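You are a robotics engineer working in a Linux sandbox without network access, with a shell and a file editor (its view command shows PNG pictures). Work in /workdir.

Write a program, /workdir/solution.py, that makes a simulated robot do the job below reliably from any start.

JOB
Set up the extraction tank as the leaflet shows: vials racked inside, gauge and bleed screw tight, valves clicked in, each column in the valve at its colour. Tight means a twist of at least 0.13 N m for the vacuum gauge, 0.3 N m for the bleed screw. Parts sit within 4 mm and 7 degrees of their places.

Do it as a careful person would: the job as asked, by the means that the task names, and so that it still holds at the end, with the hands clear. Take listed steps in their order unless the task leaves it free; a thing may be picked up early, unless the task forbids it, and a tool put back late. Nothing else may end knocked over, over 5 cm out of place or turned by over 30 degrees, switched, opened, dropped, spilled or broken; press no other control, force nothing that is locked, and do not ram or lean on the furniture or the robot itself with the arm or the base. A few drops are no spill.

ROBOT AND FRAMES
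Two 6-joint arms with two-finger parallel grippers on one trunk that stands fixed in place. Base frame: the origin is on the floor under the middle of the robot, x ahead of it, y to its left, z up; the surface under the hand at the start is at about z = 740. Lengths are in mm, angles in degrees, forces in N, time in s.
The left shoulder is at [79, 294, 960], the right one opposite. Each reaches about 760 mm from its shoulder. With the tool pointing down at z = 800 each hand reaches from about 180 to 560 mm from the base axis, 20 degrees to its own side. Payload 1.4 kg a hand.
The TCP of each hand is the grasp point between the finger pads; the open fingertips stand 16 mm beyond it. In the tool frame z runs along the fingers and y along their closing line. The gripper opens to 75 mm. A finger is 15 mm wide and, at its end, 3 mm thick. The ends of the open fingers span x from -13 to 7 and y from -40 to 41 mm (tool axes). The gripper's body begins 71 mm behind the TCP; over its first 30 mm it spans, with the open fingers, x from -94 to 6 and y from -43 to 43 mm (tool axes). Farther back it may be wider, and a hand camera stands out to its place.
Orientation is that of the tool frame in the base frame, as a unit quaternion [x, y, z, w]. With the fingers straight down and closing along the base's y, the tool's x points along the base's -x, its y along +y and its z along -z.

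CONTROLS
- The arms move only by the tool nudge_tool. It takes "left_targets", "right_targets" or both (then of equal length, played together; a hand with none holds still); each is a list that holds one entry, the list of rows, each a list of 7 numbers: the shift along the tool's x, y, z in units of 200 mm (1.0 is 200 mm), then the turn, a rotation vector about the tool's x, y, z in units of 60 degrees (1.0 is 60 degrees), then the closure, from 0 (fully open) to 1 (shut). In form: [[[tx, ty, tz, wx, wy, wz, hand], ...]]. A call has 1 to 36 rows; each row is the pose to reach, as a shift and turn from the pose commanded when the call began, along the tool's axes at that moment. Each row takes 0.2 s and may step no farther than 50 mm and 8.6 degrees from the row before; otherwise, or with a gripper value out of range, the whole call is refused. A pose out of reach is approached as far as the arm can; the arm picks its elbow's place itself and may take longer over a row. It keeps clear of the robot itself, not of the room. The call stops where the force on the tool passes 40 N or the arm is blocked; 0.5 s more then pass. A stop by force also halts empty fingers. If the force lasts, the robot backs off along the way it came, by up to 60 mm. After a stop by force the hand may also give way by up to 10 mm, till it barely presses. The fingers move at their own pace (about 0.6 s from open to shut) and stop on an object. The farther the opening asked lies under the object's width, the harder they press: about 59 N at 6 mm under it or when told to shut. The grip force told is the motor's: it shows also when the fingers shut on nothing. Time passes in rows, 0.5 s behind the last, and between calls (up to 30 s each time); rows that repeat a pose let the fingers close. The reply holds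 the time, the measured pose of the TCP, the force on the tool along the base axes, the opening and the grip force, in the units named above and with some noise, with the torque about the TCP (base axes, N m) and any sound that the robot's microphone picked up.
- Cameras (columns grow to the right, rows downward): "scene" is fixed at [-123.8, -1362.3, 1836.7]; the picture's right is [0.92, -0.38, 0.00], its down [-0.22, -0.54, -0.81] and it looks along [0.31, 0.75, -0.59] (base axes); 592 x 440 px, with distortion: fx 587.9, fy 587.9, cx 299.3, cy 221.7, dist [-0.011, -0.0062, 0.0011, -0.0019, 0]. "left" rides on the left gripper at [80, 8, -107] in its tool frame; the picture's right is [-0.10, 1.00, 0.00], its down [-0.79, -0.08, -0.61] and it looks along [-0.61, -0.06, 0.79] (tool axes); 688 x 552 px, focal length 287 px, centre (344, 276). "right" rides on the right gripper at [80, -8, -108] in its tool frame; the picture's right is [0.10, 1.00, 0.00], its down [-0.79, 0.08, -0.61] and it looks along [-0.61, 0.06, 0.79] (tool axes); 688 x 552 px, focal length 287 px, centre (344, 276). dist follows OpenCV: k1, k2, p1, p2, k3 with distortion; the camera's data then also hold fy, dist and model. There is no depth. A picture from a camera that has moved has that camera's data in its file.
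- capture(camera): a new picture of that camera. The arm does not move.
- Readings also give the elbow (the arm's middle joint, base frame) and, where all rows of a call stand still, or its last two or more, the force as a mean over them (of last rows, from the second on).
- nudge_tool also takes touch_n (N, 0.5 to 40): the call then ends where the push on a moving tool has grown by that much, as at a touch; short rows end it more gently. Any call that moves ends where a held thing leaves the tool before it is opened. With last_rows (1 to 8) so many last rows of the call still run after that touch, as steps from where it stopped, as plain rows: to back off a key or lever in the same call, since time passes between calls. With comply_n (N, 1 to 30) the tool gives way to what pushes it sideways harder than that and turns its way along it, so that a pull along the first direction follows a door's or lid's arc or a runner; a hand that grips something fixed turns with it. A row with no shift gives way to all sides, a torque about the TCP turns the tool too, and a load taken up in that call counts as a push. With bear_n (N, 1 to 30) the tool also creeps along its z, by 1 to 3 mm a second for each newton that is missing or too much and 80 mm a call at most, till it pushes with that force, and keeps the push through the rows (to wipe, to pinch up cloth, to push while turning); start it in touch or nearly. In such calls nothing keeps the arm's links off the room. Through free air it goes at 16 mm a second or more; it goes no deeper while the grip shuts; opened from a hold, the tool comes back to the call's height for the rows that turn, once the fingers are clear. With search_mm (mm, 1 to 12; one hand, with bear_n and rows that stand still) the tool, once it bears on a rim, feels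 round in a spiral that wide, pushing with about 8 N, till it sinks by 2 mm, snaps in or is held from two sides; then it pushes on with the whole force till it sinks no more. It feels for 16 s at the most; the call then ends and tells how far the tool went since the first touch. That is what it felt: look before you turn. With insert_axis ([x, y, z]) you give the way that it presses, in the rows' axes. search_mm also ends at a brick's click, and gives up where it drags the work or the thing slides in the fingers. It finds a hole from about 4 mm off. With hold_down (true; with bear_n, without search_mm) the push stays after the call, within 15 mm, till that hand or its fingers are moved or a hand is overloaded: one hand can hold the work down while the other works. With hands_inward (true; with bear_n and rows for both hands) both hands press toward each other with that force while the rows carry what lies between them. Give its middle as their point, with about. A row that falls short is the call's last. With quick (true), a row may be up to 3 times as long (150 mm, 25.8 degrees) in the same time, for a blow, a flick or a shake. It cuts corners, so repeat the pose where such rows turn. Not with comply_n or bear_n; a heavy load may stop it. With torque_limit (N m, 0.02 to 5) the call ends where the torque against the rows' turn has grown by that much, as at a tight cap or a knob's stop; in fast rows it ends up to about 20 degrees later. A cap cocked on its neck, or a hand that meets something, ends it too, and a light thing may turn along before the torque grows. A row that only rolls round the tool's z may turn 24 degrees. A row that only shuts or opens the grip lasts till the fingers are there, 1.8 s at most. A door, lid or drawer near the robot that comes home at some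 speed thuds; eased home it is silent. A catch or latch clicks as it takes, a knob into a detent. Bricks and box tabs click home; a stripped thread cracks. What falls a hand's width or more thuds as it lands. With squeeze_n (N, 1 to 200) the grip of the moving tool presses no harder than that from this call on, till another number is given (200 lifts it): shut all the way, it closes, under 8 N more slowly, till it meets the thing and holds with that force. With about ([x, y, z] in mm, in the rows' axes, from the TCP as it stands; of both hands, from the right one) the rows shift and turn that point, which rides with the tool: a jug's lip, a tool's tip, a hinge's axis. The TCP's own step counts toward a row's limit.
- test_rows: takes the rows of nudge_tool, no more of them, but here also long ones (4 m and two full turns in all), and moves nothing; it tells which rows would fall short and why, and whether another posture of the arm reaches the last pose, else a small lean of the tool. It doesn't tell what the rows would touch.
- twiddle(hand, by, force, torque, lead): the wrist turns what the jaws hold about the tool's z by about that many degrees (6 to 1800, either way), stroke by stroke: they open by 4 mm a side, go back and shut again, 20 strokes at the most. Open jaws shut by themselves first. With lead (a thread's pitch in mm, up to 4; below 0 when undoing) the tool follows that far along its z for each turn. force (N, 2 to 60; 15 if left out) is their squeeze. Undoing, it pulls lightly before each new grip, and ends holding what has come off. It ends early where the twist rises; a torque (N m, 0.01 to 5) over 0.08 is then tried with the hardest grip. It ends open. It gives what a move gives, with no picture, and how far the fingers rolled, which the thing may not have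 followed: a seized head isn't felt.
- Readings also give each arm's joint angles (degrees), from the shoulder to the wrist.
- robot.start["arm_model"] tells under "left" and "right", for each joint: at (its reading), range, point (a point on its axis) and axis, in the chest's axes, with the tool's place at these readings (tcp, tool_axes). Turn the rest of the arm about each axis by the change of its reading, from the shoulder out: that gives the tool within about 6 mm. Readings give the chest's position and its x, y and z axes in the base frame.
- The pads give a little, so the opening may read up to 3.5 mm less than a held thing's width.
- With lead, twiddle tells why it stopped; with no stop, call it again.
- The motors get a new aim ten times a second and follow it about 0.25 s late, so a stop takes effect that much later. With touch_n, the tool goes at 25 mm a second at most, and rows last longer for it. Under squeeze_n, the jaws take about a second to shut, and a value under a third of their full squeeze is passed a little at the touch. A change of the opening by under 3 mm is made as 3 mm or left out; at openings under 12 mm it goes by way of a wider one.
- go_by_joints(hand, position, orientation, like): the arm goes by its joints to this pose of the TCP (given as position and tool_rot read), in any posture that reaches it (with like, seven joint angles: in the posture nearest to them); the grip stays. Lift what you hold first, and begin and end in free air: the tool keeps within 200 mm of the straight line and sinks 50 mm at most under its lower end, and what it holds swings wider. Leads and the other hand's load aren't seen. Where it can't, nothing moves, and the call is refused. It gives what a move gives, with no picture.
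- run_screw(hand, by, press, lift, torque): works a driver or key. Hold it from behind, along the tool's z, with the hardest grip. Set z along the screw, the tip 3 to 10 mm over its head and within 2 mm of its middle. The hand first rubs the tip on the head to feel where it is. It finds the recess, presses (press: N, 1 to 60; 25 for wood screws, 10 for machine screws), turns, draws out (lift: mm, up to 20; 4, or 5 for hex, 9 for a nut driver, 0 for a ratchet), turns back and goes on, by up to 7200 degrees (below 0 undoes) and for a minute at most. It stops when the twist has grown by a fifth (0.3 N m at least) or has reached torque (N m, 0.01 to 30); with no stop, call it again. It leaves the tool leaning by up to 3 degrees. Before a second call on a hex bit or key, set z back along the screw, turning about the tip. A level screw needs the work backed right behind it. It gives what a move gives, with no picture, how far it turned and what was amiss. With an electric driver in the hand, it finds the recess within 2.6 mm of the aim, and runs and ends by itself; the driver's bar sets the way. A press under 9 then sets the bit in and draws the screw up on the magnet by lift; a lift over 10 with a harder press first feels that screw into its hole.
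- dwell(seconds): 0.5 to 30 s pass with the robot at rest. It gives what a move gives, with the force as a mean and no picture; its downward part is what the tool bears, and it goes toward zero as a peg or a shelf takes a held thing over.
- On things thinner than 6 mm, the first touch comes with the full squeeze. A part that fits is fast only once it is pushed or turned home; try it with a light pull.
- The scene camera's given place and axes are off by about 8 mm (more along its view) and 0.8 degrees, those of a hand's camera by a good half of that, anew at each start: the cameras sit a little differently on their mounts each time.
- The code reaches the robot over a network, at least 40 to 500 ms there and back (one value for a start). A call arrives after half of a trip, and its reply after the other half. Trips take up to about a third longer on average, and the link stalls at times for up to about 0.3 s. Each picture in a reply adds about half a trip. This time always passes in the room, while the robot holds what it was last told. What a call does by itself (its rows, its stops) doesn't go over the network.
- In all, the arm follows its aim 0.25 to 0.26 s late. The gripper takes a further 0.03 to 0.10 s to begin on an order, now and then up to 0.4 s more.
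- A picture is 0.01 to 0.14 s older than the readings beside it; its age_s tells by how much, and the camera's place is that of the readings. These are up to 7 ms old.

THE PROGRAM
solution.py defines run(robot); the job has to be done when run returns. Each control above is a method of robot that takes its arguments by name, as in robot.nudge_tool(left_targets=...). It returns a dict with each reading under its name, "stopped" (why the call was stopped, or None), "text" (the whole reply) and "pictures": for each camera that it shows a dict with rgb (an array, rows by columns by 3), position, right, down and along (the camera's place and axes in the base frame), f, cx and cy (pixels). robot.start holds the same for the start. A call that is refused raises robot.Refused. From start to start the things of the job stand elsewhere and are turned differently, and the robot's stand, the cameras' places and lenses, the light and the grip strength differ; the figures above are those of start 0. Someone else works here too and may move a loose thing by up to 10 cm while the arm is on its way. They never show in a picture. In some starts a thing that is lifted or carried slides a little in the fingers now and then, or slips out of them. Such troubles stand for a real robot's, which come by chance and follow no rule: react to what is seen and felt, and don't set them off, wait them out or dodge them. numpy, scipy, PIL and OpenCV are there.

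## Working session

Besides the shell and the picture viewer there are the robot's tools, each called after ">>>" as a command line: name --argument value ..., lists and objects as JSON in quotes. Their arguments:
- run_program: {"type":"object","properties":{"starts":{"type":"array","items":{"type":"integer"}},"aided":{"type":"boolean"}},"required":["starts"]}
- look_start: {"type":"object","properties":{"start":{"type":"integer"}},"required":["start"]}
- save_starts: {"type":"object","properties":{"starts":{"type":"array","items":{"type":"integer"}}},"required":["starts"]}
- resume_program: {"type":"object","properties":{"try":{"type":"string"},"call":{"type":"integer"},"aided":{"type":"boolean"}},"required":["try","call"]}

Start 0 reads:
clock: 0.0
left_position: [344.3, 203.4, 982.8]
left_tool_rot: [0.0, 1.0, 0.0, 0.015]
left_contact_force: [0.1, 0.4, -0.8]
left_ft_torque: [-0.01, 0.01, -0.01]
left_opening: 75.0
left_grip_force: 0.0
left_joint angles: [16.7, 13.9, 0.0, 88.0, 76.5, 90.5, 16.7]
left_elbow: [140.0, 276.2, 1215.8]
right_position: [319.3, -106.2, 983.2]
right_tool_rot: [-0.001, 1.0, 0.0, 0.009]
right_contact_force: [0.0, -0.7, -0.9]
right_ft_torque: [-0.01, 0.01, 0.03]
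right_opening: 75.0
right_grip_force: 0.1
right_joint angles: [32.8, 18.6, 0.0, 81.9, 78.6, 90.6, 32.7]
right_elbow: [147.8, -242.9, 1209.9]
chest position: [-0.1, -0.2, 959.9]
chest axes: [[1.0, 0.0004, 0.0], [-0.0004, 1.0, 0.0], [0.0, 0.0, 1.0]]
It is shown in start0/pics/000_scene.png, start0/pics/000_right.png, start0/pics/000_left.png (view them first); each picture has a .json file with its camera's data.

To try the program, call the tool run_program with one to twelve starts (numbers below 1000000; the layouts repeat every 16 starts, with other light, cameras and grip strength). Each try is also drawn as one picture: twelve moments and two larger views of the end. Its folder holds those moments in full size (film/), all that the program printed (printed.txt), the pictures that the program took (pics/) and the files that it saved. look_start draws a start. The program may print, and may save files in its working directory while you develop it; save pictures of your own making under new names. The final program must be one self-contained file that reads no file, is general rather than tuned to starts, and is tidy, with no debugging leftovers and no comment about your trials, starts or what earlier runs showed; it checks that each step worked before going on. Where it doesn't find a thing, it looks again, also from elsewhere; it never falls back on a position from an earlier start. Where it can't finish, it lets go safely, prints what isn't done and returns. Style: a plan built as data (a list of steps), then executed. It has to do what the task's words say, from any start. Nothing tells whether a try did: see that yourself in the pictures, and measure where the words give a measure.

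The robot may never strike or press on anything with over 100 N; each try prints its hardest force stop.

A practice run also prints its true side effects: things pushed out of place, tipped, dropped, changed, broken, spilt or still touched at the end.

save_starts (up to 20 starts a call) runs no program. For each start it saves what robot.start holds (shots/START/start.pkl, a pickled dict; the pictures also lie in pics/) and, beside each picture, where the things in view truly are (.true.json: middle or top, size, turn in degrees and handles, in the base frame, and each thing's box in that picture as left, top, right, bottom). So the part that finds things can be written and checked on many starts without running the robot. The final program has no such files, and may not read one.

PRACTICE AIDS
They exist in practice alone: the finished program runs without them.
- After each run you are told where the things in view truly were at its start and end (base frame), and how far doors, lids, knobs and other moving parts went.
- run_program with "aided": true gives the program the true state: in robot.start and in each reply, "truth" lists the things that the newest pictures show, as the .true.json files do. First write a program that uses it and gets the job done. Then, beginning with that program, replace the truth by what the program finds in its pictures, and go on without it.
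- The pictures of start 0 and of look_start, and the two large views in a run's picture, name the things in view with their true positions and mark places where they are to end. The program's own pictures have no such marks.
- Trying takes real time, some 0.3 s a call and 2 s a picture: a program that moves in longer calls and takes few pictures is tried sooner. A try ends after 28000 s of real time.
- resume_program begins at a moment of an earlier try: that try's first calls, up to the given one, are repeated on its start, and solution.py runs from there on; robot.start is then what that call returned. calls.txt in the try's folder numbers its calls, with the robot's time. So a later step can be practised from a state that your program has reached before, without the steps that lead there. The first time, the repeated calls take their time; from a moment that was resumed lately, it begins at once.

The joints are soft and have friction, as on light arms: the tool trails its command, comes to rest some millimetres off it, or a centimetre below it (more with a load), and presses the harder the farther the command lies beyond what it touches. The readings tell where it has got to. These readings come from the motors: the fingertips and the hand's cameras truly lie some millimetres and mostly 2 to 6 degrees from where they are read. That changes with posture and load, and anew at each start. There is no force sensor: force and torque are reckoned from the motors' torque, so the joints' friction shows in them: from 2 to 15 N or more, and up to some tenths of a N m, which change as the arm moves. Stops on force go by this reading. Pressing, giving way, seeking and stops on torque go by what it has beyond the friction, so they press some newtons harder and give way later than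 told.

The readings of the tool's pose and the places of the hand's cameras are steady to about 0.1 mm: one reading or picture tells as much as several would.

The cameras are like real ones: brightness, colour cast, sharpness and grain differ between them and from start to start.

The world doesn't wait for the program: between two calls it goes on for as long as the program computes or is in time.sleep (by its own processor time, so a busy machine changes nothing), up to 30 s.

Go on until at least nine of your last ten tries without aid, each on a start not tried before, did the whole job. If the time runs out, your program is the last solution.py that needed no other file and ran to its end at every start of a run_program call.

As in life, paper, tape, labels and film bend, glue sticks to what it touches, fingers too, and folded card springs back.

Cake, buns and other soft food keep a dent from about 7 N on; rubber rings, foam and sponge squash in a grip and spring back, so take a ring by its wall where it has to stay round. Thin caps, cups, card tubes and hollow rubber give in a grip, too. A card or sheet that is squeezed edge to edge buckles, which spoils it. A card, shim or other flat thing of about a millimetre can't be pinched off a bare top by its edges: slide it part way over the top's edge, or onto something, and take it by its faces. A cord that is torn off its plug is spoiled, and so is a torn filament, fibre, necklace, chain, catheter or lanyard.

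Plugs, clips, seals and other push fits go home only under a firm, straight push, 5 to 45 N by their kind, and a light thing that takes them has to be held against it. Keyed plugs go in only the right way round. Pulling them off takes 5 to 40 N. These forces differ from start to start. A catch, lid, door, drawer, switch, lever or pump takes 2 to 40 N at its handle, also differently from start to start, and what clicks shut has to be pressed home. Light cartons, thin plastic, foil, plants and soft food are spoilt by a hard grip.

```bash
cd /workdir; ls -laR . | head -50; cat start0/pics/*.json; nproc; free -g; python3 -V
```

```text
.:
total 16
drwxr-xr-x  4 agent agent 4096 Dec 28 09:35 .
drwxr-xr-x 22 root  root  4096 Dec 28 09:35 ..
drwxr-xr-x  2 agent agent 4096 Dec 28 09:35 pics
drwxr-xr-x  3 agent agent 4096 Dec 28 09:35 start0

./pics:
total 8
drwxr-xr-x 2 agent agent 4096 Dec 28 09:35 .
drwxr-xr-x 4 agent agent 4096 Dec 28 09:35 ..

./start0:
total 12
drwxr-xr-x 3 agent agent 4096 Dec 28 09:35 .
drwxr-xr-x 4 agent agent 4096 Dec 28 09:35 ..
drwxr-xr-x 2 agent agent 4096 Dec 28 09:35 pics

./start0/pics:
total 1636
drwxr-xr-x 2 agent agent   4096 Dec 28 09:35 .
drwxr-xr-x 3 agent agent   4096 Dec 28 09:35 ..
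-rw-r--r-- 1 agent agent    197 Jan  1  1970 000_left.json
-rw-r--r-- 1 agent agent 609274 Jan  1  1970 000_left.png
-rw-r--r-- 1 agent agent    196 Jan  1  1970 000_right.json
-rw-r--r-- 1 agent agent 636566 Jan  1  1970 000_right.png
-rw-r--r-- 1 agent agent    277 Jan  1  1970 000_scene.json
-rw-r--r-- 1 agent agent 402178 Jan  1  1970 000_scene.png
{"position": [260.3, 210.1, 1087.7], "right": [0.0967, 0.9953, 0.0029], "down": [0.7688, -0.0766, 0.6349], "along": [0.6321, -0.0591, -0.7725], "f": 287.0, "cx": 344.0, "cy": 276.0, "age_s": 0.034}{"position": [236.8, -114.0, 1089.4], "right": [-0.1003, 0.995, -0.0023], "down": [0.7755, 0.0796, 0.6263], "along": [0.6233, 0.061, -0.7796], "f": 287.0, "cx": 344.0, "cy": 276.0, "age_s": 0.036}{"position": [-123.8, -1362.3, 1836.7], "right": [0.9239, -0.3826, 0.0], "down": [-0.2246, -0.5423, -0.8096], "along": [0.3098, 0.748, -0.5869], "f": 587.9, "cx": 299.3, "cy": 221.7, "fy": 587.9, "dist": [-0.011, -0.0062, 0.0011, -0.0019, 0], "model": "radial", "age_s": 0.047}2
               total        used        free      shared  buff/cache   available
Mem:               3           0           3           0           0           3
Swap:              0           0           0
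Python 3.13.15
```

View /workdir/start0/pics/000_scene.png

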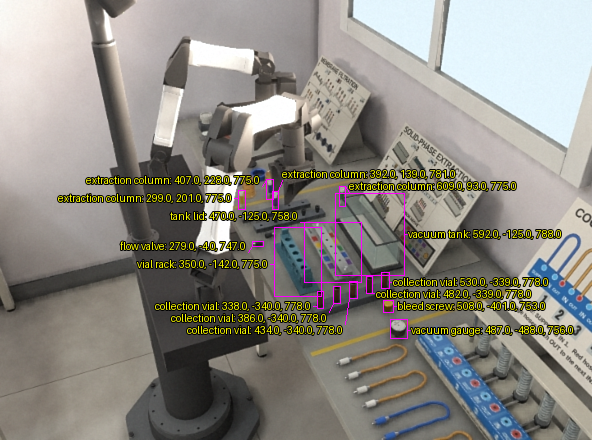

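View /workdir/start0/pics/000_right.png

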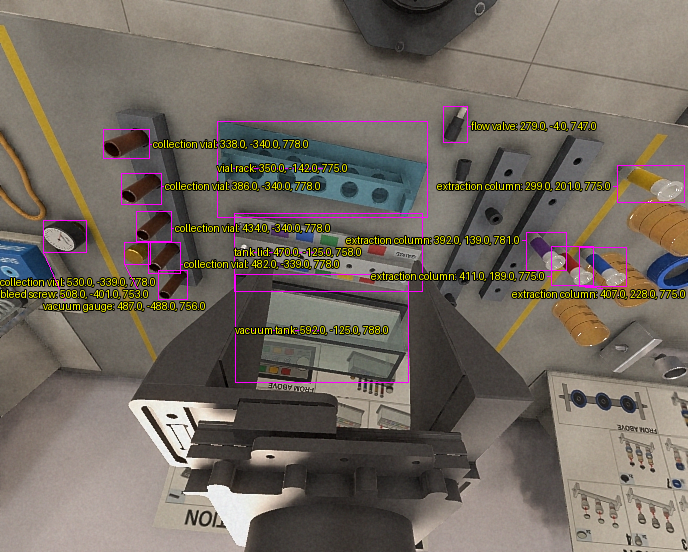

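View /workdir/start0/pics/000_left.png

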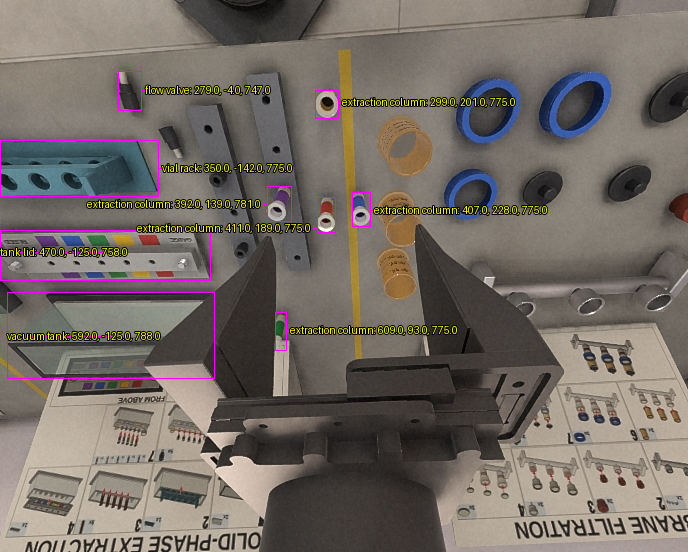

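>>> save_starts --starts '[0,1,2,3,4,5,6,7,8,9,10,11,12,13,14,15]'

```text
shots/0: start.pkl, pics/000_scene.true.json, pics/000_right.true.json, pics/000_left.true.json
shots/1: start.pkl, pics/000_scene.true.json, pics/000_right.true.json, pics/000_left.true.json
shots/2: start.pkl, pics/000_scene.true.json, pics/000_right.true.json, pics/000_left.true.json
shots/3: start.pkl, pics/000_scene.true.json, pics/000_right.true.json, pics/000_left.true.json
shots/4: start.pkl, pics/000_scene.true.json, pics/000_right.true.json, pics/000_left.true.json
shots/5: start.pkl, pics/000_scene.true.json, pics/000_right.true.json, pics/000_left.true.json
shots/6: start.pkl, pics/000_scene.true.json, pics/000_right.true.json, pics/000_left.true.json
shots/7: start.pkl, pics/000_scene.true.json, pics/000_right.true.json, pics/000_left.true.json
shots/8: start.pkl, pics/000_scene.true.json, pics/000_right.true.json, pics/000_left.true.json
shots/9: start.pkl, pics/000_scene.true.json, pics/000_right.true.json, pics/000_left.true.json
shots/10: start.pkl, pics/000_scene.true.json, pics/000_right.true.json, pics/000_left.true.json
shots/11: start.pkl, pics/000_scene.true.json, pics/000_right.true.json, pics/000_left.true.json
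shots/12: start.pkl, pics/000_scene.true.json, pics/000_right.true.json, pics/000_left.true.json
shots/13: start.pkl, pics/000_scene.true.json, pics/000_right.true.json, pics/000_left.true.json
shots/14: start.pkl, pics/000_scene.true.json, pics/000_right.true.json, pics/000_left.true.json
shots/15: start.pkl, pics/000_scene.true.json, pics/000_right.true.json, pics/000_left.true.json
```

```bash
cd /workdir; ls -la shots/0 shots/0/pics; cat shots/0/pics/000_scene.true.json; echo; cat shots/0/pics/000_right.true.json; echo; python3 -c "
import pickle
d=pickle.load(open('shots/0/start.pkl','rb'))
for k,v in d.items():
    if k=='pictures':
        for c,p in v.items(): print(c,{a:(b if a!='rgb' else b.shape) for a,b in p.items()})
    else: print(k,':',v)
"; pip list 2>/dev/null
```

```text
shots/0:
total 3008
drwxr-xr-x  3 agent agent    4096 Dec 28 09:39 .
drwxr-xr-x 18 agent agent    4096 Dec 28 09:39 ..
drwxr-xr-x  2 agent agent    4096 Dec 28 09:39 pics
-rw-r--r--  1 agent agent 3064872 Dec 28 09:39 start.pkl

shots/0/pics:
total 1668
drwxr-xr-x 2 agent agent   4096 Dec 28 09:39 .
drwxr-xr-x 3 agent agent   4096 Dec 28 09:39 ..
-rw-r--r-- 1 agent agent    197 Jan  1  1970 000_left.json
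-rw-r--r-- 1 agent agent 623347 Jan  1  1970 000_left.png
-rw-r--r-- 1 agent agent   2595 Jan  1  1970 000_left.true.json
-rw-r--r-- 1 agent agent    196 Jan  1  1970 000_right.json
-rw-r--r-- 1 agent agent 651589 Jan  1  1970 000_right.png
-rw-r--r-- 1 agent agent   2775 Jan  1  1970 000_right.true.json
-rw-r--r-- 1 agent agent    277 Jan  1  1970 000_scene.json
-rw-r--r-- 1 agent agent 392788 Jan  1  1970 000_scene.png
-rw-r--r-- 1 agent agent   2777 Jan  1  1970 000_scene.true.json
{"time_s": 0.0, "things": [{"name": "vacuum tank", "centre": [592.0, -125.0, 788.0], "size": [284.0, 100.0, 96.0], "yaw": -94.0, "tilt": 0, "foot_top_z": [740.0, 835.0], "box": [335, 193, 404, 275]}, {"name": "vial rack", "centre": [350.0, -142.0, 775.0], "size": [242.0, 60.0, 70.0], "yaw": -93.0, "tilt": 0, "foot_top_z": [740.0, 810.0], "box": [274, 227, 321, 296]}, {"name": "tank lid", "centre": [470.0, -125.0, 758.0], "size": [260.0, 78.0, 37.0], "yaw": -93.0, "tilt": 0, "foot_top_z": [740.0, 777.0], "box": [304, 222, 361, 282]}, {"name": "collection vial", "centre": [338.0, -340.0, 778.0], "size": [16.0, 16.0, 66.0], "yaw": -90.0, "tilt": 0, "foot_top_z": [745.0, 811.0], "box": [317, 291, 323, 308]}, {"name": "extraction column", "centre": [411.0, 189.0, 775.0], "size": [19.0, 19.0, 70.0], "yaw": -176.0, "tilt": 0, "foot_top_z": [740.0, 811.0]}, {"name": "collection vial", "centre": [386.0, -340.0, 778.0], "size": [16.0, 16.0, 66.0], "yaw": -90.0, "tilt": 0, "foot_top_z": [745.0, 811.0], "box": [333, 286, 340, 303]}, {"name": "extraction column", "centre": [299.0, 201.0, 775.0], "size": [19.0, 19.0, 70.0], "yaw": 143.0, "tilt": 0, "foot_top_z": [740.0, 811.0], "box": [238, 190, 245, 209]}, {"name": "collection vial", "centre": [434.0, -340.0, 778.0], "size": [16.0, 16.0, 66.0], "yaw": -90.0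, "tilt": 0, "foot_top_z": [745.0, 811.0], "box": [349, 281, 357, 298]}, {"name": "extraction column", "centre": [609.0, 93.0, 775.0], "size": [19.0, 19.0, 70.0], "yaw": -32.0, "tilt": 0, "foot_top_z": [740.0, 811.0], "box": [339, 186, 345, 206]}, {"name": "collection vial", "centre": [482.0, -339.0, 778.0], "size": [16.0, 16.0, 66.0], "yaw": -90.0, "tilt": 0, "foot_top_z": [745.0, 811.0], "box": [366, 276, 372, 293]}, {"name": "extraction column", "centre": [407.0, 228.0, 775.0], "size": [19.0, 19.0, 70.0], "yaw": 77.0, "tilt": 0, "foot_top_z": [740.0, 811.0], "box": [266, 179, 273, 199]}, {"name": "collection vial", "centre": [530.0, -339.0, 778.0], "size": [16.0, 16.0, 66.0], "yaw": -90.0, "tilt": 0, "foot_top_z": [745.0, 811.0], "box": [381, 272, 389, 288]}, {"name": "extraction column", "centre": [392.0, 139.0, 781.0], "size": [19.0, 19.0, 70.0], "yaw": -89.0, "tilt": 0, "foot_top_z": [746.0, 816.0], "box": [272, 191, 278, 209]}, {"name": "vacuum gauge", "centre": [487.0, -488.0, 756.0], "size": [40.0, 40.0, 33.0], "yaw": -168.0, "tilt": 0, "foot_top_z": [740.0, 773.0], "box": [390, 319, 407, 338]}, {"name": "bleed screw", "centre": [508.0, -401.0, 753.0], "size": [26.0, 26.0, 26.0], "yaw": 106.0, "tilt": 0, "foot_top_z": [740.0, 766.0], "box": [383, 300, 393, 312]}, {"name": "flow valve", "centre": [279.0, -4.0, 747.0], "size": [14.0, 14.0, 32.0], "yaw": 172.0, "tilt": 90, "foot_top_z": [740.0, 754.0], "box": [252, 241, 263, 246]}]}
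{"time_s": 0.0, "things": [{"name": "vacuum tank", "centre": [592.0, -125.0, 788.0], "size": [284.0, 100.0, 96.0], "yaw": -94.0, "tilt": 0, "foot_top_z": [740.0, 835.0], "box": [235, 274, 408, 382]}, {"name": "vial rack", "centre": [350.0, -142.0, 775.0], "size": [242.0, 60.0, 70.0], "yaw": -93.0, "tilt": 0, "foot_top_z": [740.0, 810.0], "box": [217, 121, 427, 217]}, {"name": "tank lid", "centre": [470.0, -125.0, 758.0], "size": [260.0, 78.0, 37.0], "yaw": -93.0, "tilt": 0, "foot_top_z": [740.0, 777.0], "box": [234, 213, 422, 291]}, {"name": "collection vial", "centre": [338.0, -340.0, 778.0], "size": [16.0, 16.0, 66.0], "yaw": -90.0, "tilt": 0, "foot_top_z": [745.0, 811.0], "box": [103, 129, 149, 158]}, {"name": "extraction column", "centre": [411.0, 189.0, 775.0], "size": [19.0, 19.0, 70.0], "yaw": -176.0, "tilt": 0, "foot_top_z": [740.0, 811.0], "box": [551, 246, 593, 285]}, {"name": "collection vial", "centre": [386.0, -340.0, 778.0], "size": [16.0, 16.0, 66.0], "yaw": -90.0, "tilt": 0, "foot_top_z": [745.0, 811.0], "box": [121, 173, 161, 204]}, {"name": "extraction column", "centre": [299.0, 201.0, 775.0], "size": [19.0, 19.0, 70.0], "yaw": 143.0, "tilt": 0, "foot_top_z": [740.0, 811.0], "box": [617, 165, 684, 202]}, {"name": "collection vial", "centre": [434.0, -340.0, 778.0], "size": [16.0, 16.0, 66.0], "yaw": -90.0, "tilt": 0, "foot_top_z": [745.0, 811.0], "box": [136, 211, 171, 241]}, {"name": "extraction column", "centre": [609.0, 93.0, 775.0], "size": [19.0, 19.0, 70.0], "yaw": -32.0, "tilt": 0, "foot_top_z": [740.0, 811.0]}, {"name": "collection vial", "centre": [482.0, -339.0, 778.0], "size": [16.0, 16.0, 66.0], "yaw": -90.0, "tilt": 0, "foot_top_z": [745.0, 811.0], "box": [148, 242, 180, 273]}, {"name": "extraction column", "centre": [407.0, 228.0, 775.0],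 "size": [19.0, 19.0, 70.0], "yaw": 77.0, "tilt": 0, "foot_top_z": [740.0, 811.0], "box": [579, 247, 626, 286]}, {"name": "collection vial", "centre": [530.0, -339.0, 778.0], "size": [16.0, 16.0, 66.0], "yaw": -90.0, "tilt": 0, "foot_top_z": [745.0, 811.0], "box": [158, 270, 187, 299]}, {"name": "extraction column", "centre": [392.0, 139.0, 781.0], "size": [19.0, 19.0, 70.0], "yaw": -89.0, "tilt": 0, "foot_top_z": [746.0, 816.0], "box": [526, 232, 566, 270]}, {"name": "vacuum gauge", "centre": [487.0, -488.0, 756.0], "size": [40.0, 40.0, 33.0], "yaw": -168.0, "tilt": 0, "foot_top_z": [740.0, 773.0], "box": [43, 220, 86, 252]}, {"name": "bleed screw", "centre": [508.0, -401.0, 753.0], "size": [26.0, 26.0, 26.0], "yaw": 106.0, "tilt": 0, "foot_top_z": [740.0, 766.0], "box": [124, 242, 150, 264]}, {"name": "flow valve", "centre": [279.0, -4.0, 747.0], "size": [14.0, 14.0, 32.0], "yaw": 172.0, "tilt": 90, "foot_top_z": [740.0, 754.0], "box": [443, 106, 467, 142]}]}
stopped : None
text : clock: 0.0
left_position: [344.3, 203.4, 982.8]
left_tool_rot: [0.0, 1.0, 0.0, 0.015]
left_contact_force: [0.1, 0.4, -0.8]
left_ft_torque: [-0.01, 0.01, -0.01]
left_opening: 75.0
left_grip_force: 0.0
left_joint angles: [16.7, 13.9, 0.0, 88.0, 76.5, 90.5, 16.7]
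left_elbow: [140.0, 276.2, 1215.8]
right_position: [319.3, -106.2, 983.2]
right_tool_rot: [-0.001, 1.0, 0.0, 0.009]
right_contact_force: [0.0, -0.7, -0.9]
right_ft_torque: [-0.01, 0.01, 0.03]
right_opening: 75.0
right_grip_force: 0.1
right_joint angles: [32.8, 18.6, 0.0, 81.9, 78.6, 90.6, 32.7]
right_elbow: [147.8, -242.9, 1209.9]
chest position: [-0.1, -0.2, 959.9]
chest axes: [[1.0, 0.0004, 0.0], [-0.0004, 1.0, 0.0], [0.0, 0.0, 1.0]]
clock : 0.0
left_position : [344.3, 203.4, 982.8]
left_tool_rot : [0.0, 1.0, 0.0, 0.015]
left_contact_force : [0.1, 0.4, -0.8]
left_ft_torque : [-0.01, 0.01, -0.01]
left_opening : 75.0
left_grip_force : 0.0
left_joint angles : [16.7, 13.9, 0.0, 88.0, 76.5, 90.5, 16.7]
left_elbow : [140.0, 276.2, 1215.8]
right_position : [319.3, -106.2, 983.2]
right_tool_rot : [-0.001, 1.0, 0.0, 0.009]
right_contact_force : [0.0, -0.7, -0.9]
right_ft_torque : [-0.01, 0.01, 0.03]
right_opening : 75.0
right_grip_force : 0.1
right_joint angles : [32.8, 18.6, 0.0, 81.9, 78.6, 90.6, 32.7]
right_elbow : [147.8, -242.9, 1209.9]
chest position : [-0.1, -0.2, 959.9]
chest axes : [[1.0, 0.0004, 0.0], [-0.0004, 1.0, 0.0], [0.0, 0.0, 1.0]]
scene {'position': array([ -123.8, -1362.3,  1836.7]), 'right': array([ 0.9239, -0.3826,  0.    ]), 'down': array([-0.2246, -0.5423, -0.8096]), 'along': array([ 0.3098,  0.748 , -0.5869]), 'f': 587.9, 'cx': 299.3, 'cy': 221.7, 'fy': 587.9, 'dist': array([-0.011 , -0.0062,  0.0011, -0.0019,  0.    ]), 'model': 'radial', 'age_s': 0.047, 'rgb': (440, 592, 3)}
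right {'position': array([ 236.8, -114. , 1089.4]), 'right': array([-0.1003,  0.995 , -0.0023]), 'down': array([0.7755, 0.0796, 0.6263]), 'along': array([ 0.6233,  0.061 , -0.7796]), 'f': 287.0, 'cx': 344.0, 'cy': 276.0, 'age_s': 0.036, 'rgb': (552, 688, 3)}
left {'position': array([ 260.3,  210.1, 1087.7]), 'right': array([0.0967, 0.9953, 0.0029]), 'down': array([ 0.7688, -0.0766,  0.6349]), 'along': array([ 0.6321, -0.0591, -0.7725]), 'f': 287.0, 'cx': 344.0, 'cy': 276.0, 'age_s': 0.034, 'rgb': (552, 688, 3)}
arm_model : {'left': {'at': [16.68, 13.94, 0.0, 87.97, 76.51, 90.5, 16.65], 'range': [[-148.0, 173.0], [-88.0, 118.0], [0.0, 0.0], [2.0, 175.0], [-88.0, 88.0], [2.0, 178.0], [-118.0, 118.0]], 'point': [[60.0, 300.0, -40.9], [79.2, 294.2, 0.0], [79.2, 294.2, 0.0], [140.1, 276.0, 256.2], [381.6, 203.6, 264.4], [421.4, 191.7, 191.5], [384.6, 203.1, 155.1]], 'axis': [[0.0, 0.0, -1.0], [0.287, 0.9579, 0.0], [0.0, 0.0, 0.0], [0.287, 0.9579, 0.0], [0.287, 0.9579, 0.0], [0.9576, -0.2869, 0.0276], [-0.029, -0.0005, 0.9996]], 'slides': [False, False, False, False, False, False, False], 'tcp': [344.4, 203.2, 22.9], 'tool_axes': [[-0.9996, 0.0003, -0.029], [0.0003, 1.0, 0.0005], [0.029, 0.0005, -0.9996]]}, 'right': {'at': [32.84, 18.65, 0.0, 81.92, 78.58, 90.56, 32.72], 'range': [[-148.0, 173.0], [-88.0, 118.0], [0.0, 0.0], [2.0, 175.0], [-88.0, 88.0], [2.0, 178.0], [-118.0, 118.0]], 'point': [[60.0, -300.0, -40.9], [76.8, -289.1, 0.0], [76.8, -289.1, 0.0], [147.7, -243.4, 250.1], [359.3, -106.8, 264.2], [393.4, -84.8, 190.8], [360.9, -106.2, 154.9]], 'axis': [[0.0, 0.0, 1.0], [-0.5423, 0.8402, 0.0], [0.0, 0.0, 0.0], [-0.5423, 0.8402, 0.0], [-0.5423, 0.8402, 0.0], [-0.8401, -0.5423, -0.0149], [0.0178, -0.0002, -0.9998]], 'slides': [False, False, False, False, False, False, False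], 'tcp': [319.2, -106.3, 23.1], 'tool_axes': [[-0.9998, -0.0021, -0.0178], [-0.0021, 1.0, -0.0002], [0.0178, -0.0002, -0.9998]]}}
```

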